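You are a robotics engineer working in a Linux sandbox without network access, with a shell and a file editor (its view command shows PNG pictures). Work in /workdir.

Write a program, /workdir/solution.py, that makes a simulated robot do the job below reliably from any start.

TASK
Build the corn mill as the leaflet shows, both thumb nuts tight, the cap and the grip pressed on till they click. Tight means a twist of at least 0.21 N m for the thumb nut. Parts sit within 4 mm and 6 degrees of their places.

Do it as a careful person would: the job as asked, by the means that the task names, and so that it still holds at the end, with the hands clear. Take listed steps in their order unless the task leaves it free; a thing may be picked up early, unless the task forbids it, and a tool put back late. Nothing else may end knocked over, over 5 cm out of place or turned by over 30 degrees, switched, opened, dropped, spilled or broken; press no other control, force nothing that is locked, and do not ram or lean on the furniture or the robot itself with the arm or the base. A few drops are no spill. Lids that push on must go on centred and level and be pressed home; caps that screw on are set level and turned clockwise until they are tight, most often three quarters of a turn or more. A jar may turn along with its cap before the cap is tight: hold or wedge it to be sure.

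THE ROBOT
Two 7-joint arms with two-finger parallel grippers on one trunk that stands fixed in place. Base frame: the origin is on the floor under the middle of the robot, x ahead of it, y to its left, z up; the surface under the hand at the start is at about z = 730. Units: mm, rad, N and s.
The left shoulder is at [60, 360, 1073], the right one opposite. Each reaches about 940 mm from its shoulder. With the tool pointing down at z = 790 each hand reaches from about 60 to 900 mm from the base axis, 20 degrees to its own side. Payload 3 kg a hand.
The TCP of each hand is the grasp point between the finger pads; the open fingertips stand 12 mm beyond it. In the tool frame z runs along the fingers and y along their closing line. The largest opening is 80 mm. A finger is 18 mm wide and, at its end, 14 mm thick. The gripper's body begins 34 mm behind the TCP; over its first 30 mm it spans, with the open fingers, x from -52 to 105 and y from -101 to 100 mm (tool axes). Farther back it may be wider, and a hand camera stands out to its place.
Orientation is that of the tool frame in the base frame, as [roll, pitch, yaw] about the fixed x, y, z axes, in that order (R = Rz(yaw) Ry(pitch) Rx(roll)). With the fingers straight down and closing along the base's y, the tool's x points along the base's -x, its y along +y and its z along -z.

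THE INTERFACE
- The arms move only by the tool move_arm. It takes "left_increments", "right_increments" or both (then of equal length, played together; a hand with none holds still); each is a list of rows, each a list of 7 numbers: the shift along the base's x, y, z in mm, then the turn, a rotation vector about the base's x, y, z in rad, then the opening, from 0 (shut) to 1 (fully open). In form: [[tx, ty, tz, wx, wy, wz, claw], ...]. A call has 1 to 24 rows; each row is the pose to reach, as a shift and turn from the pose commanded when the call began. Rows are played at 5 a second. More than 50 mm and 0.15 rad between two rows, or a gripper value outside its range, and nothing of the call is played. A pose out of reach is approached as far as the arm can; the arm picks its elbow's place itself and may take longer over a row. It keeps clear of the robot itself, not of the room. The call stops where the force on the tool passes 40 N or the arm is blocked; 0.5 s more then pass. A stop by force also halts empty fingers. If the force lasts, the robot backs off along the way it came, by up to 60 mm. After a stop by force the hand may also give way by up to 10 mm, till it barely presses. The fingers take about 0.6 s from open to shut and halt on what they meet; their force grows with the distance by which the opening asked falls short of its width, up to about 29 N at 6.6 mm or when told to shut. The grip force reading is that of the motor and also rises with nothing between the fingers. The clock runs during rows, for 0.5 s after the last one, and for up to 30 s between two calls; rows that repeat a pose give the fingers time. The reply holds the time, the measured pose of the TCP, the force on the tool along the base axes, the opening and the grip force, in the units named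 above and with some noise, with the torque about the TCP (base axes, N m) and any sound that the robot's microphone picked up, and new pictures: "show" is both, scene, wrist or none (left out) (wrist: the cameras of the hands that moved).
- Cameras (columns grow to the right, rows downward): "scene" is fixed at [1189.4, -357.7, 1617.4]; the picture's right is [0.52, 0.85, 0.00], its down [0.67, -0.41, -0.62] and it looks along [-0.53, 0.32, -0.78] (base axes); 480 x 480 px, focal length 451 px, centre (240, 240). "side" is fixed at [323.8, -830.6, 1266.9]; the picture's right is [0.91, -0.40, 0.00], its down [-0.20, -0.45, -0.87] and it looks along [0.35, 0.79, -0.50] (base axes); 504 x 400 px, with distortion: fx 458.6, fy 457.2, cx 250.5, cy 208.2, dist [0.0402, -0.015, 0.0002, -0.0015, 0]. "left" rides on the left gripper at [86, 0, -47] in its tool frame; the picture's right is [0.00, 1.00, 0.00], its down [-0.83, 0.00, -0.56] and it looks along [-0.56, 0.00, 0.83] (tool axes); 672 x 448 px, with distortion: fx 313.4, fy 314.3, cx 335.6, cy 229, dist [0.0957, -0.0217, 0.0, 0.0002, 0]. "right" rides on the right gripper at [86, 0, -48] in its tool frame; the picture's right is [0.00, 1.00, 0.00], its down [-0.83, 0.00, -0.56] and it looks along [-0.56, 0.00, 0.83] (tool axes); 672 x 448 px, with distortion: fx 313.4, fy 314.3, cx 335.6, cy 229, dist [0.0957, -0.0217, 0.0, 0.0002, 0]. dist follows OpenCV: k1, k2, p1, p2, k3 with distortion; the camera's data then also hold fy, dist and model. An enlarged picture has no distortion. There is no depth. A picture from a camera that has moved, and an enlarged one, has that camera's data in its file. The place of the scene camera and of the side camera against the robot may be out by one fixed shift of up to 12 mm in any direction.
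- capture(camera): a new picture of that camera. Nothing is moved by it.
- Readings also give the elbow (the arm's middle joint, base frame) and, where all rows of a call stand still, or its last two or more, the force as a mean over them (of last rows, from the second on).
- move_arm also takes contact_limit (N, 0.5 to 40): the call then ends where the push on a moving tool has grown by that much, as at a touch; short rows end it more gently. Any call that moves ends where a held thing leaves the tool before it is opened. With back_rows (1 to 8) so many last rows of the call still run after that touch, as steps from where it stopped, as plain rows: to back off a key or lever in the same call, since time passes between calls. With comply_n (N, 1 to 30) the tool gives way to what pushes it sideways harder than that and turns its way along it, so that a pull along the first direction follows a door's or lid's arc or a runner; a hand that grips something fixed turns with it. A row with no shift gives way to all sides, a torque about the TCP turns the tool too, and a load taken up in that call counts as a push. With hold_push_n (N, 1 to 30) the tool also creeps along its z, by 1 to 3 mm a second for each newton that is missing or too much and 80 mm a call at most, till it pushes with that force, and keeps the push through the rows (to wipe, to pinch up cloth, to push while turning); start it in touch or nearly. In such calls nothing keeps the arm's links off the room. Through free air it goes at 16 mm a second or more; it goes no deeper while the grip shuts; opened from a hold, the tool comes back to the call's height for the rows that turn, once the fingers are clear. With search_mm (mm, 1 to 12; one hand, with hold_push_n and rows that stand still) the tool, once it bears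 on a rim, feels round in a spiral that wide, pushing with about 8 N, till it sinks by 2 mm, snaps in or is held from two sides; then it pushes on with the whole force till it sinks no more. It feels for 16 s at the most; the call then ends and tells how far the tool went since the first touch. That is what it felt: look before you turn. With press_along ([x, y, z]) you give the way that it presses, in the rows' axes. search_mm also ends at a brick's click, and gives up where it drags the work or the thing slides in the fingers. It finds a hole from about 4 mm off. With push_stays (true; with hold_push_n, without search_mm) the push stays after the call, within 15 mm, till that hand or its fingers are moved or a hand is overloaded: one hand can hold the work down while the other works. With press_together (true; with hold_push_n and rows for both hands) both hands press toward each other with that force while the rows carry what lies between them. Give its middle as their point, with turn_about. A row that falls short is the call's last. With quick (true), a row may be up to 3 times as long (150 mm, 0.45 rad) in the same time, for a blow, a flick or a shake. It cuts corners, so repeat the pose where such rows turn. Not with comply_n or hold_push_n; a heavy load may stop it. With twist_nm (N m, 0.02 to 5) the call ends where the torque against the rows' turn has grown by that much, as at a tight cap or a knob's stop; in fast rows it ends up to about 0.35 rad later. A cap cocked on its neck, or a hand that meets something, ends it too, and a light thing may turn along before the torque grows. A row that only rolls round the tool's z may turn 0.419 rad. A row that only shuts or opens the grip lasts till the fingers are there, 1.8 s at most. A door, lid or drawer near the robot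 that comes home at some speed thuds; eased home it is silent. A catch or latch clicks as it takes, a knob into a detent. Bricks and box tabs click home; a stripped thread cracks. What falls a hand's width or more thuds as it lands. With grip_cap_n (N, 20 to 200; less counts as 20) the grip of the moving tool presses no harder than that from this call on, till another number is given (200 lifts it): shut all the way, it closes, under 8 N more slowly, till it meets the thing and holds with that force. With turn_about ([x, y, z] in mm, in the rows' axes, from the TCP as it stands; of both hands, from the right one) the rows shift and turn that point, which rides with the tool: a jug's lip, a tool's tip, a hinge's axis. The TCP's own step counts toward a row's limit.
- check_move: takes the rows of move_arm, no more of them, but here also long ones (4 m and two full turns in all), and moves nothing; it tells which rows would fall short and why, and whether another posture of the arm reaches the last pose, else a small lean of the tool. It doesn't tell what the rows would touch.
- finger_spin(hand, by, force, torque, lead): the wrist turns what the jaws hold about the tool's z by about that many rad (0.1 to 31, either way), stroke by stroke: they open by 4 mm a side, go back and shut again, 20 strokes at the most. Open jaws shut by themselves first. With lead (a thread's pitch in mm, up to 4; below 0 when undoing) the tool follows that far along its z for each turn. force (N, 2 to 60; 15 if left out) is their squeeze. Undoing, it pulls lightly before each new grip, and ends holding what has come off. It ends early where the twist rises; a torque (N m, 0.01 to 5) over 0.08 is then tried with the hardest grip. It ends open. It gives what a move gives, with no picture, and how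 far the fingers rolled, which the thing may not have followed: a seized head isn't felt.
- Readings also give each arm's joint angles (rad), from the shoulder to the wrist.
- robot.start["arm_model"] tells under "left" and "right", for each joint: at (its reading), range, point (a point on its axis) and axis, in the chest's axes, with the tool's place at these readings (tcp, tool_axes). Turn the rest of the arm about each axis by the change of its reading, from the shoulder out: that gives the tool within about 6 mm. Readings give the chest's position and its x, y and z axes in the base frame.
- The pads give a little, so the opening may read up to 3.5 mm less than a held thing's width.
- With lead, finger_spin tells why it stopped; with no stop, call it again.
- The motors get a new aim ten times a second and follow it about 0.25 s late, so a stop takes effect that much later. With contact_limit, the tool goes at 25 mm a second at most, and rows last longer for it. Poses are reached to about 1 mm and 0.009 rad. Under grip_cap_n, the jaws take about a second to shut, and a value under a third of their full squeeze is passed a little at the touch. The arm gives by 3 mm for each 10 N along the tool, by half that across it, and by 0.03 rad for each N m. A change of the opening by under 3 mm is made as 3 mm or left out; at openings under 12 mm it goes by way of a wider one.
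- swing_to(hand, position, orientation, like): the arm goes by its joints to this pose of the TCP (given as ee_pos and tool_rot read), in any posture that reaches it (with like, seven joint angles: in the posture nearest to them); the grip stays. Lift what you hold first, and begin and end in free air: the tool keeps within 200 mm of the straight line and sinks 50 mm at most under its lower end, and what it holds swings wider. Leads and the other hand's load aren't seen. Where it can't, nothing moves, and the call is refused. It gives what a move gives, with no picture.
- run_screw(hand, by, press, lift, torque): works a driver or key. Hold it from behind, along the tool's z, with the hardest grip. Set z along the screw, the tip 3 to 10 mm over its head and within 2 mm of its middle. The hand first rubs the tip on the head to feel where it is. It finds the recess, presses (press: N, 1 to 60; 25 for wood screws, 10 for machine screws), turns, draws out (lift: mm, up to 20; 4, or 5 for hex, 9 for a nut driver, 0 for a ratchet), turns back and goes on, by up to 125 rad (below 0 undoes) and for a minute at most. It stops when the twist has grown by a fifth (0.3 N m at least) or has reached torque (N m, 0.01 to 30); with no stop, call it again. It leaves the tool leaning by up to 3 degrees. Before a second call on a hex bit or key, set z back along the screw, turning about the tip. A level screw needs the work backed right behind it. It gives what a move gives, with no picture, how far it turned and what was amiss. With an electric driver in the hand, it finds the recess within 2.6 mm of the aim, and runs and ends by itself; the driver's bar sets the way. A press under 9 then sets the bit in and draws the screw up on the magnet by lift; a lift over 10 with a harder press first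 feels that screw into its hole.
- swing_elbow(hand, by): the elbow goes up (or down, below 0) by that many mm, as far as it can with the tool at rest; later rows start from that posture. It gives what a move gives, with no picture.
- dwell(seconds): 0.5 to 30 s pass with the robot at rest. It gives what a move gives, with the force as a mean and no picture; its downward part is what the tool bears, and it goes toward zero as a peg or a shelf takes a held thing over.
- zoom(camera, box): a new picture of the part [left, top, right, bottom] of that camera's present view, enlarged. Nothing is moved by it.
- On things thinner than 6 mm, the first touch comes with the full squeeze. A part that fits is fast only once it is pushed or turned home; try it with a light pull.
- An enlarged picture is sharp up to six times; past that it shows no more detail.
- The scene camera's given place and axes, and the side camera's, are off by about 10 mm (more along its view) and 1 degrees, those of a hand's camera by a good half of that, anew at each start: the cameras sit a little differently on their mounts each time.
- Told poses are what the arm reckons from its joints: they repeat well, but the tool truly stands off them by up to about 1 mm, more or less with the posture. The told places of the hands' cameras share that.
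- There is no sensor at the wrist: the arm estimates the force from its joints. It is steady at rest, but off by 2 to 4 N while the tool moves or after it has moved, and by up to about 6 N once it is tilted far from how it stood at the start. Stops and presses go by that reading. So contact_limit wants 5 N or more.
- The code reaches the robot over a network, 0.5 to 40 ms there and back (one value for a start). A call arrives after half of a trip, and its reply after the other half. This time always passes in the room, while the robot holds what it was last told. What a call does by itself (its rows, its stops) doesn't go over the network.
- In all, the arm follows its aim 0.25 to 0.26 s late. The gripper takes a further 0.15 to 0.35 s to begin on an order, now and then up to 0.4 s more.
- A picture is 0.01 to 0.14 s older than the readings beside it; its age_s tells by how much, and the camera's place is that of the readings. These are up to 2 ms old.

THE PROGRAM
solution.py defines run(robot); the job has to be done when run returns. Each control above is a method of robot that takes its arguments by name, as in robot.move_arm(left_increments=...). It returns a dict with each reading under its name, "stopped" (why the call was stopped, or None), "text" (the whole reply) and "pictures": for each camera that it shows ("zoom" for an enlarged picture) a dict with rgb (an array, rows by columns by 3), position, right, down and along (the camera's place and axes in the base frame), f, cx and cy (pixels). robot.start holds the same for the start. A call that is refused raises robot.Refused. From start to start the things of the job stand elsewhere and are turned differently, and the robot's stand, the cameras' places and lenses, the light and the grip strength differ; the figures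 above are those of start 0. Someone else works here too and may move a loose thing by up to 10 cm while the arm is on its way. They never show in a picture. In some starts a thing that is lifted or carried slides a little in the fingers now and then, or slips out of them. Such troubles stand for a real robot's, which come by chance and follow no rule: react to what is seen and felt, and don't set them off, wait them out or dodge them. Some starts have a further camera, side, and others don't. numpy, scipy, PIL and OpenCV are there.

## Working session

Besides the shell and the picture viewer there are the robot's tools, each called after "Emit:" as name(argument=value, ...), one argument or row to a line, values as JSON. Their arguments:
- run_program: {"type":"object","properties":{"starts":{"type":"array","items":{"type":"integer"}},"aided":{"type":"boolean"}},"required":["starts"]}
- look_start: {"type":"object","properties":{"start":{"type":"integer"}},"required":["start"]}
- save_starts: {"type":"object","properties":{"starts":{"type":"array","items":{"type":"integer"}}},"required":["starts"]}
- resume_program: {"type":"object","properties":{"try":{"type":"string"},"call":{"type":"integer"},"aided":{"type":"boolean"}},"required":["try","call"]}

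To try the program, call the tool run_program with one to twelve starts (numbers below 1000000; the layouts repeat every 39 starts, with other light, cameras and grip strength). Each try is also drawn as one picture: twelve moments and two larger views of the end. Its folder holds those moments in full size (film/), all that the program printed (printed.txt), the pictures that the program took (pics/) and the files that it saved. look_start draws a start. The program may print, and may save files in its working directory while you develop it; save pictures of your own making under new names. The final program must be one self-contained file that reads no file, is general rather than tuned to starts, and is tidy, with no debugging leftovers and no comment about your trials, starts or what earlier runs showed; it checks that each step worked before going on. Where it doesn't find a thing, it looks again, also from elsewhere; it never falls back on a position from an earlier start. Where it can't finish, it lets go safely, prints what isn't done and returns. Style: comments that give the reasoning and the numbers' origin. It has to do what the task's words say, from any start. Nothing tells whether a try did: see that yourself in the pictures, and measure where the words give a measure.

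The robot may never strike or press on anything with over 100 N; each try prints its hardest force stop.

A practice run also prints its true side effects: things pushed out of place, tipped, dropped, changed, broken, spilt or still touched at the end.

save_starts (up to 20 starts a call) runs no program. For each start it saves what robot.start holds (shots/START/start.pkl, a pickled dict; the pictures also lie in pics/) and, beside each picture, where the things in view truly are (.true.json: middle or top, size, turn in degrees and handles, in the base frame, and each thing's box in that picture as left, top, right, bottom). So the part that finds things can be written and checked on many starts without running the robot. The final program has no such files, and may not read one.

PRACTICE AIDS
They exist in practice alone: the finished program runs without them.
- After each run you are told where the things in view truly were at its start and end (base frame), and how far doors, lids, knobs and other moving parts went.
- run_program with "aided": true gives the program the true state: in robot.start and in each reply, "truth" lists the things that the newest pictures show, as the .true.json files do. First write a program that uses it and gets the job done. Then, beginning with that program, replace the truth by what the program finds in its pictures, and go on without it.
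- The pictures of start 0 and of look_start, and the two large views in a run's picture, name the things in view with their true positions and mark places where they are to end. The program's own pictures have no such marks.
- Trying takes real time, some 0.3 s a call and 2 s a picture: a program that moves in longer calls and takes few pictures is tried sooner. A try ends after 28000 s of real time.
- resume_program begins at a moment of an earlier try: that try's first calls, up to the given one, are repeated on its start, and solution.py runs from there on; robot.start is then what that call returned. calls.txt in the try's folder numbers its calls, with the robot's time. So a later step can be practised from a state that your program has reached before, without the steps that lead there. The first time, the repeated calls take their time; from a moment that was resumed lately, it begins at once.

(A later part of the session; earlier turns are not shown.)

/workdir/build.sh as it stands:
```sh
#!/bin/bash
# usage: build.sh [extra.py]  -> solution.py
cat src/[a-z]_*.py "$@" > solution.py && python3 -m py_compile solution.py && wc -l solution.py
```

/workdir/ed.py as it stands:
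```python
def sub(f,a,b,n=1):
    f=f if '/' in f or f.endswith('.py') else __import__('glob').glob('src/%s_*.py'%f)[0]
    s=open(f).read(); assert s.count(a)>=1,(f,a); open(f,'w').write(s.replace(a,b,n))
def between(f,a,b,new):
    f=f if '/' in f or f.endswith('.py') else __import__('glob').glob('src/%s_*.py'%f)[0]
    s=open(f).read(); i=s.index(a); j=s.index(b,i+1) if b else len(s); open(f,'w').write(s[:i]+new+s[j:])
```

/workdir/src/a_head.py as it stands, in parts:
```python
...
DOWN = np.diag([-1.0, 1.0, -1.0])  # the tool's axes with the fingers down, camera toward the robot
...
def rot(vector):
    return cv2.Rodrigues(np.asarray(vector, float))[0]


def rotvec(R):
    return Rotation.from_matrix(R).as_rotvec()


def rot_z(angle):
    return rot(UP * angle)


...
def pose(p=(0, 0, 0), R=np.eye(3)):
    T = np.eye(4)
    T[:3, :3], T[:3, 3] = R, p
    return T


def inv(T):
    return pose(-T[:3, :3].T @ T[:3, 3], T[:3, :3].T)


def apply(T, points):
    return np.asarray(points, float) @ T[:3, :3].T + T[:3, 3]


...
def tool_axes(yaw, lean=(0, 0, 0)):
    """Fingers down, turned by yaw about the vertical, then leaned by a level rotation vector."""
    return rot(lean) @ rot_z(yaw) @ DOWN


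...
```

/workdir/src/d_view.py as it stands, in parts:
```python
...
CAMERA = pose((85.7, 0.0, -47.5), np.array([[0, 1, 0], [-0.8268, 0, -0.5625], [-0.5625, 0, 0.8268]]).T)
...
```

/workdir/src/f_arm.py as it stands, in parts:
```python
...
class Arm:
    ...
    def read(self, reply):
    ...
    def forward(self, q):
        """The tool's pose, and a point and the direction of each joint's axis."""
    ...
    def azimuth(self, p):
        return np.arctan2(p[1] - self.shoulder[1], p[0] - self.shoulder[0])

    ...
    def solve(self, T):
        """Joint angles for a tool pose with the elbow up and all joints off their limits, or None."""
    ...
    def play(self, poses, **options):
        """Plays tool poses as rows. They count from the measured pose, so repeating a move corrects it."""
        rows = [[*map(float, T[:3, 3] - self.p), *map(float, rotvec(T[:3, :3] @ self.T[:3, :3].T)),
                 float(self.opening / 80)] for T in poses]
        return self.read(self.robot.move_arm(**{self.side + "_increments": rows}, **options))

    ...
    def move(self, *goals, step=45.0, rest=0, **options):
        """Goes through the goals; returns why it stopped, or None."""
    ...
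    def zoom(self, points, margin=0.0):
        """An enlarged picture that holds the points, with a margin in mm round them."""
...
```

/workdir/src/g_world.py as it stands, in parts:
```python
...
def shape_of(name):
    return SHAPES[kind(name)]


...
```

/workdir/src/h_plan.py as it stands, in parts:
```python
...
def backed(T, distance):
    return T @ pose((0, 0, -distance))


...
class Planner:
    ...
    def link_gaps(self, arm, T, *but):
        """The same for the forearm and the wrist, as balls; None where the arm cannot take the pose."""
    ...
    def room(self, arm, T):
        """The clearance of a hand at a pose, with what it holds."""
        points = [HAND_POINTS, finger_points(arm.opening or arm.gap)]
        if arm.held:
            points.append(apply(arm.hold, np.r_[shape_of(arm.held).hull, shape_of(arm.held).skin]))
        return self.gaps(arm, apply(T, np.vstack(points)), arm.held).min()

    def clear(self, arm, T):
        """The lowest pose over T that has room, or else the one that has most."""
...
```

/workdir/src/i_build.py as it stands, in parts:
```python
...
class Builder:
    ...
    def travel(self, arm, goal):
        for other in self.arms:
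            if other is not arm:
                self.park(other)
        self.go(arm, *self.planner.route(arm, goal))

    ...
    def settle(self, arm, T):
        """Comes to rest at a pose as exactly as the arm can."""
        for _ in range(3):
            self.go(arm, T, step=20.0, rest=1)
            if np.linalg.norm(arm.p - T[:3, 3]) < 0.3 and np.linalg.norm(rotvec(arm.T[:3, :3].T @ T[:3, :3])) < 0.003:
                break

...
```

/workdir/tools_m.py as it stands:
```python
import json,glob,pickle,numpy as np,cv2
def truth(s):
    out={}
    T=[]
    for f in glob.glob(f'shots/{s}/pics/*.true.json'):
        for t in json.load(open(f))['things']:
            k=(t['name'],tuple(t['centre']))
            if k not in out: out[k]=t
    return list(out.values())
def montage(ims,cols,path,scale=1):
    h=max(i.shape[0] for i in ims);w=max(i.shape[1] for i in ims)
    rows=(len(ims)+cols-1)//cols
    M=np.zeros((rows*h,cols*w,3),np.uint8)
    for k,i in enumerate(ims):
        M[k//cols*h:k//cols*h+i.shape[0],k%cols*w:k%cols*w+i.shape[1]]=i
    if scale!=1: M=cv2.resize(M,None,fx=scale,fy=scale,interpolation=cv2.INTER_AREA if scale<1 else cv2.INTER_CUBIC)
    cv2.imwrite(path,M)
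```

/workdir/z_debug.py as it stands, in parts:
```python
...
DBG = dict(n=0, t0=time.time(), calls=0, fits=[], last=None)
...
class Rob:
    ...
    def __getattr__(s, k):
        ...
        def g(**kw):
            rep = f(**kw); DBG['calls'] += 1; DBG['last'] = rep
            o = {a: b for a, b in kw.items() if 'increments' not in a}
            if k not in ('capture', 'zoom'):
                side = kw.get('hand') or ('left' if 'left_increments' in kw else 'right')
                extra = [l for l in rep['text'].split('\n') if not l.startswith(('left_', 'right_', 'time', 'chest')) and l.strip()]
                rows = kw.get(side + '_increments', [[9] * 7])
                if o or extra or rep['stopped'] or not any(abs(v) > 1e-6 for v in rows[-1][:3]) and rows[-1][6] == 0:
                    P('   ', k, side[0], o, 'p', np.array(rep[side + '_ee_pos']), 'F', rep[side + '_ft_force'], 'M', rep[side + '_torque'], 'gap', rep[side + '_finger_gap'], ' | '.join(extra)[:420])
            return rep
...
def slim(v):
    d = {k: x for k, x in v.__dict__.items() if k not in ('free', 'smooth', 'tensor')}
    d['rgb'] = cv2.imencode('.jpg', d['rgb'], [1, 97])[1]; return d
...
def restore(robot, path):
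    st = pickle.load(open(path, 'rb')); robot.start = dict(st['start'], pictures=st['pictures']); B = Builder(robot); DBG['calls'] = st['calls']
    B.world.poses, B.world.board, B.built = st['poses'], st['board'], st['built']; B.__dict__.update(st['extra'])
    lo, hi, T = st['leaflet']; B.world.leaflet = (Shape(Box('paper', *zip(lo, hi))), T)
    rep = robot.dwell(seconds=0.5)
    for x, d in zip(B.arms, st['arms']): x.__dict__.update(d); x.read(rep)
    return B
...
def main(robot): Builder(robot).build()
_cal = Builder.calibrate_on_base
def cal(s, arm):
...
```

```bash
cd /workdir && sed -e 's/\(right\|left\) joints allow a turn about the tool.s z of: \[[^]]*\]\( | \)\?//' runs/012_start0/printed.txt > /tmp/p.txt; grep -v "move_arm . {} p .* gap [0-9.]* *$" /tmp/p.txt | cut -c1-330 | head -150; cat runs/012_start0/calls.txt | head -5; ls runs/012_start0
```

```text
[ 30  48s] find base [646. -33. 823.] t0 1.7s
[ 30  51s] find bridge [781. -35. 753.] t1 1.8s
[ 30  52s] find bed [769. 185. 761.] t1 0.7s
[ 30  52s] find runner [793. 342. 762.] t0 0.7s
[ 30  54s] find crank [ 632. -466.  759.] t1 1.4s
[ 30  54s] find bush [526. 384. 750.] t2 0.6s
[ 30  55s] find nut1 [ 672. -207.  748.] t3 0.8s
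[ 30  56s] find nut2 [ 507. -112.  748.] t2 0.7s
[ 30  56s] find grip [ 660. -264.  762.] t1 0.6s
[ 30  57s] find cap [ 798. -205.  750.] t10 0.8s
[ 30  61s] find pan [568. 204. 757.] t0 4.0s
[ 30  69s] find hopper [ 533. -270.  765.] t2 7.9s
[ 30  72s] find shaft [640. 353. 811.] t1 2.9s
[ 30  72s] survey [-2.44 -1.46 10.64] [ 0.06 -0.03  0.17] [ 1.01 -1.17 -6.7 ] [ 0.18 -0.36 -0.29] 71.7s
[ 42 105s]   fit 1 calibrate_on_base base at [645.8 -32.6 742. ] tilt 0.0 d=[-0.25  0.5   0.  ] r=[-0. -0. -0.] q 0.84
[ 42 105s] calibrate_on_base [-2.19 -0.67 11.22] [ 0.22 -0.04  0.16] 33.7s
[ 56 131s]   fit 2 calibrate_on_base base at [645.9 -32.7 742. ] tilt 0.0 d=[ 0.13 -0.11 -0.  ] r=[-0.  -0.  -0.2] q 0.84
[ 56 131s] calibrate_on_base [ 0.48  1.22 -7.44] [ 0.36 -0.34 -0.27] 25.2s
[ 60 139s] plan pan right cost 1.55 pick [489. 185. 762.] yaw 103 lean 0 place [577.  10. 780.] yaw 58 lean 0 1.6s
[ 60 145s] plan bed left cost 2.34 pick [771. 186. 779.] yaw 40 lean 24 place [647. -32. 819.] yaw 43 lean 24 5.7s
[ 60 149s] plan runner left cost 1.67 pick [794. 340. 779.] yaw -65 lean 24 place [647. -32. 841.] yaw 43 lean 24 3.6s
[ 60 149s] plan hopper right cost 0.04 pick [ 517. -209.  797.] yaw 16 lean 2 place [592.   0. 880.] yaw 58 lean 0 0.4s
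[ 60 152s] plan shaft left cost 1.17 pick [643. 351. 872.] yaw -31 lean 37 place [648. -32. 923.] yaw 28 lean 36 2.8s
[ 60 152s] plan bridge NONE 0.3s
[ 60 152s] plan bridge right cost 1.41 pick [381. -30. 745.] yaw 90 lean 0 place [646. -33. 902.] yaw 89 lean 0 0.3s
[ 60 153s] plan bridge right cost 0.83 pick [781. -35. 763.] yaw 89 lean 1 place [381. -30. 745.] yaw 90 lean 0 0.2s
[ 60 153s] ==== pick bridge
[ 64 169s]   fit 3 pick bridge at [780.9 -34.3 748.7] tilt 0.3 d=[0.01 1.05 0.34] r=[-0.1 -0.7  0.1] q 0.94
[ 66 171s]     move_arm r {'contact_limit': 10} p [781.1 -34.4 763.5] F [-3.0, -0.5, 3.2] M [-0.02, -0.34, -0.07] gap 54.1 
[ 74 191s]   fit 4 look_in_hand bridge at [381.8 -29.8 755. ] tilt 2.6 d=[ 0.53  0.62 -0.61] r=[-0.2  2.4  0.2] q 0.97
[ 74 191s] look_in_hand hold [-0.62 -0.53 15.61] [-0.   -0.04 -1.  ] 1.1s
[ 76 194s]     move_arm r {'contact_limit': 6} p [379.6 -30.6 745. ] F [-0.4, 0.4, -3.0] M [-0.09, -0.1, 0.07] gap 32.0 stopped in row 1 (right hand): the force on the tool changed by as much as was asked; the commanded pose now lies on the row's line, as far along as the tool got
[ 78 202s] plan nut1 right cost 2.23 pick [ 672. -207.  757.] yaw 109 lean 9 place [ 644. -142.  910.] yaw 88 lean 12 4.3s
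[ 78 203s] plan nut2 right cost 0.91 pick [ 508. -112.  756.] yaw 12 lean 2 place [648.  75. 908.] yaw 88 lean 0 1.3s
[ 78 205s] plan bush left cost 1.09 pick [527. 384. 762.] yaw -2 lean 2 place [646. -33. 904.] yaw -92 lean 0 2.1s
[ 78 205s] plan crank right cost 1.54 pick [ 605. -477.  754.] yaw 22 lean 1 place [646. -33. 917.] yaw -1 lean 0 0.1s
[ 78 207s] plan cap right cost 1.41 pick [ 797. -205.  758.] yaw -5 lean 2 place [647. -32. 940.] yaw 43 lean 12 2.2s
[ 78 208s] plan grip right cost 0.14 pick [ 660. -264.  773.] yaw 48 lean 1 place [711. -34. 946.] yaw 28 lean 0 0.4s
[ 78 209s] plan pan left cost 0.68 pick [570. 284. 762.] yaw -2 lean 0 place [726. -35. 780.] yaw -92 lean 0 0.7s
[ 78 209s] ==== pick pan
[ 82 222s]   fit 5 pick pan at [567.3 204.4 741.3] tilt 0.1 d=[-0.45  0.85  1.31] r=[ 0.2  0.3 -0. ] q 0.79
[ 84 225s]     move_arm l {'contact_limit': 10} p [569.4 284.9 763.1] F [0.3, 0.7, 0.2] M [-0.12, 0.19, -0.18] gap 25.2 
[ 90 242s]   fit 6 look_in_hand pan at [648.8 -29.5 901.5] tilt 1.8 d=[1.89 3.83 0.61] r=[ 0.1 -1.8 -0. ] q 0.64
[ 90 242s] look_in_hand hold [  3.89 -78.73  21.39] [-0.   -0.03 -1.  ] 1.3s
[ 91 243s]   fit 7 look_at_mill base at [645.7 -31.7 742.2] tilt 0.0 d=[-0.23  0.97  0.17] r=[ 0.  -0.   0.2] q 0.93
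[ 96 253s]     move_arm l {'contact_limit': 8} p [725.2 -38.1 781.7] F [0.2, -1.4, -2.4] M [0.23, -0.13, -0.37] gap 2.7 stopped in row 1 (left hand): the force on the tool changed by as much as was asked; the commanded pose now lies on the row's line, as far along as the tool got
pan short of home by 4.5
[ 99 258s]   fit 8 place pan at [646.6 -32.2 759.4] tilt 1.1 d=[ 0.93 -0.48  1.25] r=[ 0.3 -1.1  0. ] q 0.70
[ 99 259s] plan bed left cost 0.23 pick [769. 185. 776.] yaw -5 lean 1 place [646. -32. 816.] yaw -53 lean 0 0.4s
[ 99 259s] ==== pick bed
[102 264s]   fit 9 pick bed at [768.4 186.1 741.2] tilt 0.1 d=[-0.87  0.81  0.97] r=[-0.6 -0.   0. ] q 0.96
[104 267s]     move_arm l {'contact_limit': 10} p [768.3 186.6 776.9] F [-0.6, 0.1, 0.3] M [0.14, 0.21, -0.09] gap 47.8 
[112 283s]   fit 10 look_in_hand bed at [673.7 -67.1 900.3] tilt 0.2 d=[ 0.65  0.31 -0.3 ] r=[ 0.   0.1 -0. ] q 0.90
[112 283s] look_in_hand hold [-0.16  0.7  36.3 ] [-0.  0. -1.] 1.4s
[113 284s]   fit 11 look_at_mill base at [646.  -32.6 742.2] tilt 0.0 d=[ 0.32 -0.84  0.01] r=[-0.   0.  -0.1] q 0.79
[118 293s]     move_arm l {'contact_limit': 8} p [645.4 -32.8 817.3] F [-0.4, 0.4, 0.4] M [0.19, 0.21, -0.13] gap 25.8 
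bed short of home by 0.8
[121 299s]   fit 12 place bed at [645.7 -32.7 781.1] tilt 0.1 d=[-0.36 -0.13  0.97] r=[-0.1  0.1 -0. ] q 0.95
[121 300s] plan runner left cost 0.11 pick [793. 341. 777.] yaw -5 lean 0 place [646. -33. 838.] yaw -46 lean 0 0.4s
[121 300s] ==== pick runner
[124 305s]   fit 13 pick runner at [792.1 341.9 741.1] tilt 0.2 d=[-1.09  0.28  0.62] r=[-0.3 -0.  -0. ] q 0.90
[126 307s]     move_arm l {'contact_limit': 10} p [791.6 341.9 776.6] F [1.0, 1.3, 0.1] M [-0.19, 0.22, -0.18] gap 75.8 
[134 322s]   fit 14 look_in_hand runner at [678.9 -64.5 895.2] tilt 0.6 d=[ 0.79 -0.16  0.16] r=[ 0.4  0.2 -0. ] q 0.91
[134 322s] look_in_hand hold [-0.67  0.46 35.84] [-0.01 -0.   -1.  ] 1.1s
[135 323s]   fit 15 look_at_mill base at [646.1 -32.8 741.8] tilt 0.0 d=[ 0.09 -0.23 -0.43] r=[-0.   0.  -0.1] q 0.92
[136 324s]   fit 16 look_at_mill bed at [645.9 -32.5 781.2] tilt 0.1 d=[0.14 0.41 0.45] r=[-0. -0.  0.] q 0.64
[141 332s]     move_arm l {'contact_limit': 8} p [645.4 -32.6 839.2] F [0.8, 0.6, -3.0] M [-0.07, 0.21, 0.08] gap 53.9 stopped in row 1 (left hand): the force on the tool changed by as much as was asked; the commanded pose now lies on the row's line, as far along as the tool got
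runner short of home by 1.6
[144 337s]   fit 17 place runner at [646.1 -33.  803.1] tilt 0.1 d=[ 0.01 -0.23  1.36] r=[-0.   0.1  0. ] q 0.87
[144 339s] plan hopper left cost 1.29 pick [ 549. -208.  796.] yaw -14 lean 2 place [709. -25. 880.] yaw -83 lean 0 1.3s
[144 339s] ==== pick hopper
[147 344s]   fit 18 pick hopper at [ 534.3 -269.6  741.4] tilt 0.1 d=[1.49 0.25 1.06] r=[ 0.  -1.5 -0. ] q 0.89
[149 346s]     move_arm l {'contact_limit': 10} p [ 549.1 -207.7  797.4] F [0.8, 1.1, -1.5] M [0.06, 0.21, -0.18] gap 23.5 
[157 364s]   fit 19 look_in_hand hopper at [646.3 -32.8 864.4] tilt 2.4 d=[ 0.29  0.74 -2.98] r=[ 2.3 -0.3 -0. ] q 0.39
[157 364s] look_in_hand hold [  0.7  -62.81  59.18] [-0.04 -0.01 -1.  ] 1.1s
[158 365s]   fit 20 look_at_mill base at [645.7 -33.2 741.8] tilt 0.0 d=[-0.46 -0.4   0.01] r=[0.  0.  0.2] q 0.55
[159 366s]   fit 21 look_at_mill runner at [645.9 -32.8 803. ] tilt 0.0 d=[ 0.25  0.59 -0.14] r=[ 0. -0.  0.] q 0.40
[164 376s]     move_arm l {'contact_limit': 8} p [709.4 -22.4 898.3] F [0.0, 0.2, -0.8] M [-0.05, 0.1, -0.09] gap 2.4 stopped in row 1 (left hand): the force on the tool changed by as much as was asked; the commanded pose now lies on the row's line, as far along as the tool got
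hopper short of home by 16.1
[167 381s]   fit 22 place hopper at [647.3 -29.9 827.1] tilt 1.9 d=[1.68 3.27 3.38] r=[ 1.6 -1.   0. ] q 0.13
[167 381s] plan shaft left cost 0.17 pick [641. 352. 869.] yaw -1 lean 1 place [646. -33. 920.] yaw -39 lean 0 0.4s
[167 381s] ==== pick shaft
[170 386s]   fit 23 pick shaft at [639.5 352.5 741. ] tilt 0.4 d=[-0.16 -0.78  0.12] r=[-0.5  0.   0. ] q 0.86
[172 388s]     move_arm l {'contact_limit': 10} p [640.2 353.3 868.2] F [1.6, 0.7, 1.3] M [0.01, 0.28, -0.13] gap 34.3 
[180 404s]   fit 24 look_in_hand shaft at [647.1 -34.1 905.7] tilt 0.4 d=[ 1.1  -0.7  -0.07] r=[-0.4 -0.2 -0. ] q 0.75
[180 404s] look_in_hand hold [ -1.3    0.15 128.07] [ 0.01  0.   -1.  ] 1.1s
[181 405s]   fit 25 look_at_mill base at [645.8 -32.7 741.6] tilt 0.0 d=[ 0.12  0.52 -0.12] r=[-0.   0.  -0.1] q 0.82
[182 406s]   fit 26 look_at_mill bed at [645.6 -32.5 781.1] tilt 0.1 d=[ 0.06 -0.11  0.09] r=[-0. -0.  0.] q 0.76
[187 418s]     move_arm l {'contact_limit': 8} p [645.7 -33.  921. ] F [-0.3, 0.7, 0.1] M [-0.26, 0.21, -0.2] gap 11.7 stopped in row 1 (left hand): the force on the tool changed by as much as was asked; the commanded pose now lies on the row's line, as far along as the tool got
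shaft short of home by 1.3
[190 423s]   fit 27 place shaft at [645.5 -32.3 793.2] tilt 0.3 d=[-0.25  0.37  1.6 ] r=[ 0.1  0.3 -0. ] q 0.88
[190 424s] plan bridge left cost 1.80 pick [381. -31. 746.] yaw -90 lean 12 place [646. -34. 903.] yaw -91 lean 12 0.4s
[190 424s] ==== pick bridge
[193 431s]   fit 28 pick bridge at [380.9 -30.7 729.3] tilt 0.3 d=[ 0.07 -0.78 -0.1 ] r=[0.1 0.1 0.1] q 0.98
[195 433s]     move_arm l {'contact_limit': 10} p [380.9 -31.4 745.7] F [1.2, 0.6, 1.5] M [-0.01, 0.15, 0.01] gap 53.7 
[203 445s]   fit 29 look_in_hand bridge at [646.3 -33.  955.7] tilt 0.2 d=[ 0.61  0.14 -0.59] r=[-0.3  0.4 -0.1] q 0.96
[203 445s] look_in_hand hold [-2.61  0.6  17.04] [ 0.21  0.01 -0.98] 1.1s
[204 446s]   fit 30 look_at_mill base at [645.6 -32.7 741.6] tilt 0.0 d=[-0.23  0.    0.  ] r=[-0.   0.  -0.2] q 0.00
[207 451s]     move_arm l {'contact_limit': 8} p [645.  -33.7 904.1] F [1.8, 0.1, -1.5] M [-0.2, 0.29, -0.21] gap 31.8 
bridge short of home by 5.3
[210 455s]   fit 31 place bridge at [646.9 -32.8 881. ] tilt 5.4 d=[ 1.32 -0.14 -0.65] r=[-0.4 -5.4  0. ] q 0.92
[210 459s] plan nut1 right cost 3.59 pick [ 672. -207.  757.] yaw 109 lean 9 place [ 644. -141.  909.] yaw 93 lean 12 3.5s
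[210 459s] ==== pick nut1
[214 468s]   fit 32 pick nut at [ 673.3 -207.6  742.5] tilt 0.6 d=[ 0.58 -0.33  2.93] r=[ 2.3  1.8 -0. ] q 0.94
[216 470s]     move_arm r {'contact_limit': 10} p [ 673.7 -208.   760. ] F [-1.2, -0.5, 1.0] M [-0.05, -0.12, -0.08] gap 50.8 
[224 481s]   fit 33 look_in_hand nut at [ 643.9 -122.7  925.3] tilt 0.2 d=[ 0.67  1.68 -1.79] r=[-0.1  0.1  0. ] q 0.95
[224 481s] look_in_hand hold [ 1.62 -0.76 19.49] [-0.21 -0.   -0.98] 1.0s
[225 482s]   fit 34 look_at_mill base at [646.  -33.9 742. ] tilt 0.0 d=[ 0.44 -1.25  0.39] r=[-0.   0.   0.1] q 0.85
[230 488s]     move_arm r {'contact_limit': 8} p [ 644.3 -144.   918.4] F [-2.1, -2.0, 0.6] M [0.1, -0.06, 0.01] gap 28.2 stopped in row 1 (right hand): the force on the tool changed by as much as was asked; the commanded pose now lies on the row's line, as far along as the tool got
nut1 short of home by 7.0
[231 567s]     finger_spin r {'hand': 'right', 'by': 20, 'force': 30, 'torque': 0.3, 'lead': 1.25} p [ 641.7 -145.6  927.6] F [-0.6, 0.3, 1.1] M [-0.15, 0.05, -0.07] gap 0.0 fingers rolled: 6.964 | strokes: 4 | stopped: the grip shut on nothing
[234 572s]   fit 35 place nut at [ 646.4 -142.4  889.9] tilt 8.4 d=[ 1.73 -0.51 -2.15] r=[-3.8 -7.5 -0. ] q 0.34
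[234 574s] plan nut2 right cost 0.96 pick [ 508. -112.  756.] yaw 12 lean 2 place [647.  74. 908.] yaw 84 lean 0 2.4s
[234 574s] ==== pick nut2
[238 582s]   fit 36 pick nut at [ 506.3 -111.7  743.2] tilt 1.1 d=[-0.89  0.25  3.01] r=[-0.6 -1.3  0. ] q 0.87
[240 584s]     move_arm r {'contact_limit': 10} p [ 506.9 -112.   759.1] F [-1.2, -0.6, 1.6] M [-0.01, -0.14, 0.07] gap 50.7 
[245 593s]     move_arm r {} p [ 506.1 -112.   794.3] F [-0.7, -0.4, -0.7] M [-0.16, -0.08, 0.04] gap 17.7 stopped in row 3 (right hand): the held thing left the tool; the commanded pose is now the measured one
Traceback (most recent call last):
  File "solution.py", line 1380, in run
    try: main(robot)
         ~~~~^^^^^^^
  File "solution.py", line 1383, in main
    def main(robot): Builder(robot).build()
                     ~~~~~~~~~~~~~~~~~~~~^^
  File "solution.py", line 1286, in build
    self.steps()
    ~~~~~~~~~~^^
  File "solution.py", line 1292, in steps
    self.pick(name, plan)
    ~~~~~~~~~^^^^^^^^^^^^
  File "solution.py", line 1369, in pick
    return _pick(s, name, *a, **k)
  File "solution.py", line 1241, in pick
    self.go(arm, shifted(arm.T, 35 * (T[:3, 2] if name == "shaft" and tilt(T) < 10 else UP)), step=15.0)
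    ~~~~~~~^^^^^^^^^^^^^^^^^^^^^^^^^^^^^^^^^^^^^^^^^^^^^^^^^^^^^^^^^^^^^^^^^^^^^^^^^^^^^^^^^^^^^^^^^^^^^
  File "solution.py", line 1091, in go
    raise Trouble(stopped)
<run_path>.Trouble: stopped in row 3 (right hand): the held thing left the tool; the commanded pose is now the measured one
[245 593s] end
1 1.6 s move_arm
2 3.3 s move_arm
3 4.6 s move_arm
4 4.6 s capture
5 6.0 s move_arm
calls.txt
film
film.png
fit_001.jpg
fit_002.jpg
fit_003.jpg
fit_004.jpg
fit_005.jpg
fit_006.jpg
fit_007.jpg
fit_008.jpg
fit_009.jpg
fit_010.jpg
fit_011.jpg
fit_012.jpg
fit_013.jpg
fit_014.jpg
fit_015.jpg
fit_016.jpg
fit_017.jpg
fit_018.jpg
fit_019.jpg
fit_020.jpg
fit_021.jpg
fit_022.jpg
fit_023.jpg
fit_024.jpg
fit_025.jpg
fit_026.jpg
fit_027.jpg
fit_028.jpg
fit_029.jpg
fit_030.jpg
fit_031.jpg
fit_032.jpg
fit_033.jpg
fit_034.jpg
fit_035.jpg
fit_036.jpg
fits.pkl
letters.jpg
pics
printed.txt
solution.py
state_060_bridge.pkl
state_078_pan.pkl
state_099_bed.pkl
state_121_runner.pkl
state_144_hopper.pkl
state_167_shaft.pkl
state_190_bridge.pkl
state_210_nut1.pkl
state_234_nut2.pkl
```

```bash
cd /workdir && cat > fm.py <<'E'
import sys
from tools_m import *
d=sorted(glob.glob('runs/'+sys.argv[1]+'*'))[-1]
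ids=[]
for a in sys.argv[4:]:
    if '-' in a and a[0].isdigit(): x,y=a.split('-'); ids+=list(range(int(x),int(y)+1))
    else: ids.append(int(a) if a.isdigit() else a)
ims=[cv2.imread(d+('/fit_%03d.jpg'%i if isinstance(i,int) else '/'+i)) for i in ids]
montage([i for i in ims if i is not None],int(sys.argv[2]),'m1.png',float(sys.argv[3]))
E
python3 fm.py 012 4 0.68 letters.jpg 4 6 7 8 10 14 19-22 24 26 29-31 33-36
```

```text
(no output)
```

View /workdir/m1.png

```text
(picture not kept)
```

```bash
cd /workdir
cat > x_model.py <<'E'
def main(robot):
    B=restore(robot,'/workdir/runs/012_start0/state_060_bridge.pkl'); W=B.world; LOG=[]
    for arm,names in zip(B.arms[::-1],(['base','bridge','nut2','hopper','grip','cap','crank'],['base','pan','bed','runner','bush','shaft'])):
        for name in names:
            sh=shape_of(name); T=W.poses[name]; mid=apply(T,sh.middle)
            turns=(0.9,-0.3,-1.5,-2.7) if names.index(name)%2==0 else (-2.7,-1.5,-0.3,0.9)
            for k,turn in enumerate(turns):
                R=rot_z(arm.azimuth(mid)+arm.sign*turn)@rot((0,(0.25,-0.2,0.1,-0.1)[k],0))@DOWN
                goal=B.planner.clear(arm,backed(pose(mid,R),70+0.7*sh.radius))
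                if arm.solve(goal) is None or B.planner.room(arm,goal)<12 or B.planner.link_gaps(arm,goal).min()<10: print('skip',name,k); continue
                B.travel(arm,goal); arm.play([arm.T]*1)
                for pts in ([apply(T,sh.hull)]+([apply(T,[(0,0,16),(0,0,52)]),apply(T,[(108,0,135),(108,0,162)]),apply(T,[(-108,0,135),(-108,0,162)])] if name=='base' else [])):
                    v=arm.zoom(pts,8 if len(pts)>2 else 22); LOG.append(dict(name=name,side=arm.side,v=slim(v),T=arm.T))
    pickle.dump(dict(LOG=LOG,poses=W.poses),open('model.pkl','wb'))
    arm=B.arms[0]; B.travel(arm,pose((645,-33,980),tool_axes(-0.7)))
    cmd=np.zeros(3); p0=arm.p.copy()
    for d,n in [((0,0,0),1),((0,0,0),3),((.5,0,0),1),((0,0,0),2),((.5,0,0),1),((0,0,0),2),((-.5,0,0),1),((0,0,0),2),((-.5,0,0),3),((0,.5,0),1),((0,.5,0),1),((0,-1,0),1),((0,0,0),2),((20,0,0),1),((0,0,0),2),((-20,0,0),1),((0,0,0),2),((0,0,-20),1),((0,0,0),2),((0,20,20),1),((0,0,0),2),((0,-20,0),3),((0,0,0),2)]:
        arm.read(robot.move_arm(left_increments=[[*d,0,0,0,1]]*n)); cmd+=d
        v=arm.zoom([arm.p]) if n==2 or d[0]==20 else None
        print(d,n,'err',arm.p-p0-cmd,np.degrees(rotvec(arm.T[:3,:3]@tool_axes(-0.7).T)), (v.told@inv(CAMERA))[:3,3]-arm.p if v else '')
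E
python3 - <<'E'
from ed import *
between('z_debug.py','_cal = Builder.calibrate_on_base',None,'')
sub('z_debug.py','''if l.strip()]''','''if l.strip()]''') if 0 else 0
sub('z_debug.py',"('left_', 'right_', 'time', 'chest')","('left_', 'right_', 'time', 'chest', 'left joints', 'right joints')")
E
./build.sh z_debug.py x_model.py
```

```text
1403 solution.py
```

Emit:
resume_program(
  try="012_start0",
  call=60,
)

```text
start 0: the program ran to its end; ended at 235 s after 123 calls; force stops 0; side effects: none; picture: runs/013_start0/film.png
truly, at the start (base frame, mm): mill base middle [645.0, -33.0, 823.0], turned -91.0 degrees; masa pan middle [567.0, 204.0, 759.0], turned -102.0 degrees; bed stone middle [768.0, 186.0, 763.0], turned -91.0 degrees; runner stone middle [791.0, 342.0, 763.0], turned -35.0 degrees; corn hopper middle [534.0, -269.0, 767.0], turned 23.0 degrees; feed shaft middle [639.0, 352.0, 812.0], turned -91.0 degrees; mill bridge middle [780.0, -34.0, 755.0], turned -91.0 degrees; red nylon bush middle [526.0, 384.0, 751.0], turned -42.0 degrees; mill crank middle [633.0, -465.0, 762.0], turned 112.0 degrees; thumb nut middle [672.0, -206.0, 750.0], turned -45.0 degrees; thumb nut middle [507.0, -111.0, 750.0], turned -36.0 degrees; black shaft cap middle [797.0, -204.0, 751.0], turned -105.0 degrees; wooden grip middle [660.0, -264.0, 763.0], turned -100.0 degrees; cream prep board middle [665.0, -33.0, 749.0], turned -91.0 degrees
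truly, at the end (base frame, mm): mill base middle [645.0, -33.0, 823.0], turned -91.0 degrees; masa pan middle [567.0, 204.0, 759.0], turned -102.0 degrees; bed stone middle [768.0, 186.0, 763.0], turned -91.0 degrees; runner stone middle [791.0, 342.0, 763.0], turned -35.0 degrees; corn hopper middle [534.0, -269.0, 767.0], turned 23.0 degrees; feed shaft middle [639.0, 352.0, 812.0], turned -91.0 degrees; mill bridge middle [780.0, -34.0, 755.0], turned -91.0 degrees; red nylon bush middle [526.0, 384.0, 751.0], turned -42.0 degrees; mill crank middle [633.0, -465.0, 762.0], turned 112.0 degrees; thumb nut middle [672.0, -206.0, 750.0], turned -45.0 degrees; thumb nut middle [507.0, -111.0, 750.0], turned -36.0 degrees; black shaft cap middle [797.0, -204.0, 751.0], turned -105.0 degrees; wooden grip middle [660.0, -264.0, 763.0], turned -100.0 degrees; cream prep board middle [665.0, -33.0, 749.0], turned -91.0 degrees; dial middle [590.0, -710.0, 948.0], turned to 0.0 degrees (shut 0.0, open 355.0); kitchen timer middle [590.0, -710.0, 917.0], turned -100.0 degrees
truly, parts that move: dial turns from 0 (shut) to 355 (open) degrees: 0 at the start, 0 to 0 on the way, 0 at the end
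[ 61   1s]     dwell r {'seconds': 0.5} p [455.8 -32.8 902.7] F [-0.8, -0.1, 0.9] M [-0.06, -0.12, 0.05] gap 80.1 
skip bridge 2
[183 171s]     move_arm l {} p [582.4 108.1 925.9] F [1.2, 0.3, 1.0] M [0.03, 0.17, -0.18] gap 80.1 the left forearm leant on something, up to 99 N | hardest press of base, trunk or arm so far: 33 N | stops so far: 1 | stopped in row 7 (left hand): the arm was blocked (forearm on something outside); the commanded pose is now the measured one
Traceback (most recent call last):
  File "solution.py", line 1380, in run
    try: main(robot)
         ~~~~^^^^^^^
  File "solution.py", line 1394, in main
    B.travel(arm,goal); arm.play([arm.T]*1)
    ~~~~~~~~^^^^^^^^^^
  File "solution.py", line 1081, in travel
    self.go(arm, *self.planner.route(arm, goal))
    ~~~~~~~^^^^^^^^^^^^^^^^^^^^^^^^^^^^^^^^^^^^^
  File "solution.py", line 1091, in go
    raise Trouble(stopped)
<run_path>.Trouble: stopped in row 7 (left hand): the arm was blocked (forearm on something outside); the commanded pose is now the measured one
[183 171s] end
```

```bash
cd /workdir && tail -22 runs/013_start0/calls.txt | tr '\n' ';'; ls runs/013_start0 runs/013_start0/film; ls runs/013_start0/pics | tail -8; cat runs/013_start0/pics/$(ls runs/013_start0/pics | grep json | tail -1) | head -c 900
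```

```text
162 220.3 s zoom;163 220.3 s zoom;164 220.4 s zoom;165 223.6 s move_arm;166 224.3 s move_arm;167 224.3 s zoom;168 224.4 s zoom;169 224.4 s zoom;170 224.4 s zoom;171 227.4 s move_arm;172 228.2 s move_arm;173 228.2 s zoom;174 228.2 s zoom;175 228.3 s zoom;176 228.3 s zoom;177 231.3 s move_arm;178 232.0 s move_arm;179 232.1 s zoom;180 232.1 s zoom;181 232.1 s zoom;182 232.2 s zoom;183 234.9 s move_arm;runs/013_start0:
calls.txt
film
film.png
fits.pkl
pics
printed.txt
solution.py

runs/013_start0/film:
00_0s.png
01_12s.png
02_29s.png
03_71s.png
04_86s.png
05_103s.png
06_124s.png
07_142s.png
08_160s.png
09_181s.png
10_215s.png
11_235s.png
204_zoom.json
204_zoom.png
205_zoom.json
205_zoom.png
206_zoom.json
206_zoom.png
207_zoom.json
207_zoom.png
{"position": [753.1, -48.5, 1044.0], "right": [-0.1507, -0.9886, 0.0038], "down": [-0.7564, 0.1178, 0.6435], "along": [-0.6365, 0.0942, -0.7655], "f": 1305.5, "cx": -513.5, "cy": 430.2, "age_s": 0.02}
```

View /workdir/runs/013_start0/film.png

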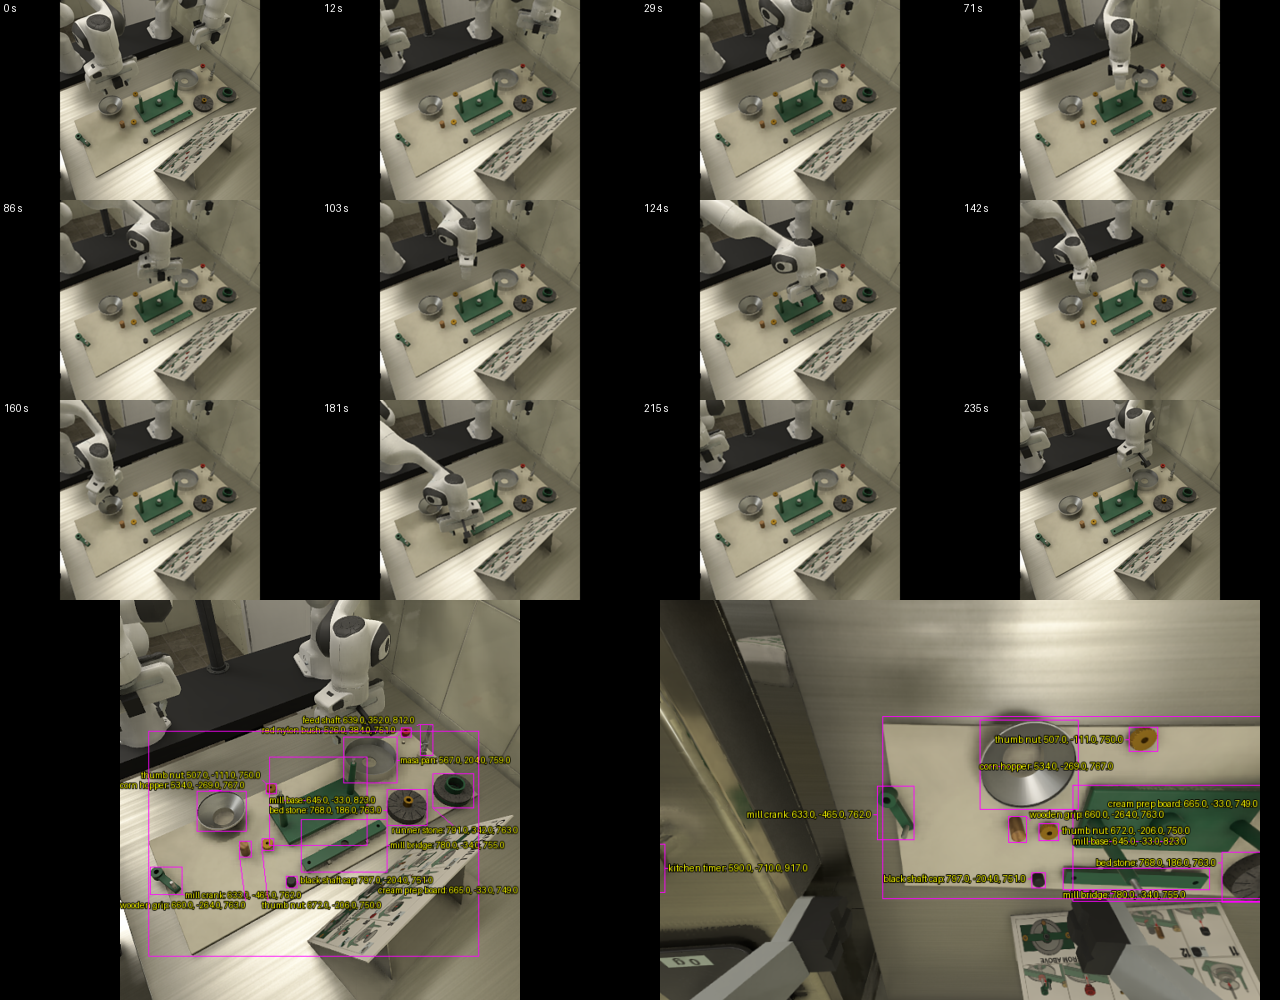

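```bash
cd /workdir && cat > x_elbow.py <<'E'
def main(robot):
    R=Arm(robot,'right'); print(R.limits.tolist())
    def go(p,turn,pitch=0,roll=0):
        T=pose(p,rot_z(R.azimuth(p)+R.sign*turn)@rot((roll,pitch,0))@DOWN); st=R.move(T); q=R.solve(T)
        print(p,turn,pitch,roll,'q',R.q,'elbow',np.array(DBG['last']['right_elbow']).round(),'model',R.forward(q)[1][3].round() if q is not None else None,st or '')
    p=(600,-200,980)
    for t in (0,-1,-1.6,-2.0,-2.4,-2.8,-3.2,-2.4,-1.6,-0.8,0,0.6,1.0,1.4,1.8,1.0,0): go(p,t)
    go((645,33,980),0); go((645,33,980),-2.7); go((645,33,980),-2.7,-0.1); go((567,-204,980),-2.7,0.25); go((567,-204,980),-2.7); go((567,-204,980),-1.5); go((567,-204,980),0)
    for t in (0,-1.5):
        for pt,rl in((0.6,0),(-0.6,0),(0,0.4),(0,-0.4),(0,0)): go((650,-200,1000),t,pt,rl)
    go((420,-20,960),0); go((420,-20,960),-2.3); go((420,-20,960),1.3);go((450,-360,1080),0)
    arm=R; T0=pose((645,-33,980),tool_axes(0.7)); arm.move(T0,rest=2)
    cmd=np.zeros(3); p0=arm.p.copy(); print(p0)
    for d,n in [((0,0,0),1),((0,0,0),3),((.5,0,0),1),((0,0,0),2),((.5,0,0),1),((0,0,0),2),((-.5,0,0),1),((0,0,0),2),((-.5,0,0),3),((0,.5,0),1),((0,.5,0),1),((0,-1,0),1),((0,0,0),2),((20,0,0),1),((0,0,0),2),((-20,0,0),1),((0,0,0),2),((0,0,-20),1),((0,0,0),2),((0,20,20),1),((0,0,0),2),((0,-20,0),3),((0,0,0),2)]:
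        arm.read(robot.move_arm(right_increments=[[*d,0,0,0,1]]*n)); cmd+=d
        v=arm.zoom([arm.p]) if n==2 or d[0]==20 else None
        print(d,n,'err',arm.p-p0-cmd,np.degrees(rotvec(arm.T[:3,:3]@tool_axes(0.7).T)), (v.told@inv(CAMERA))[:3,3]-arm.p if v else '')
E
./build.sh z_debug.py x_elbow.py
```

```text
1400 solution.py
```

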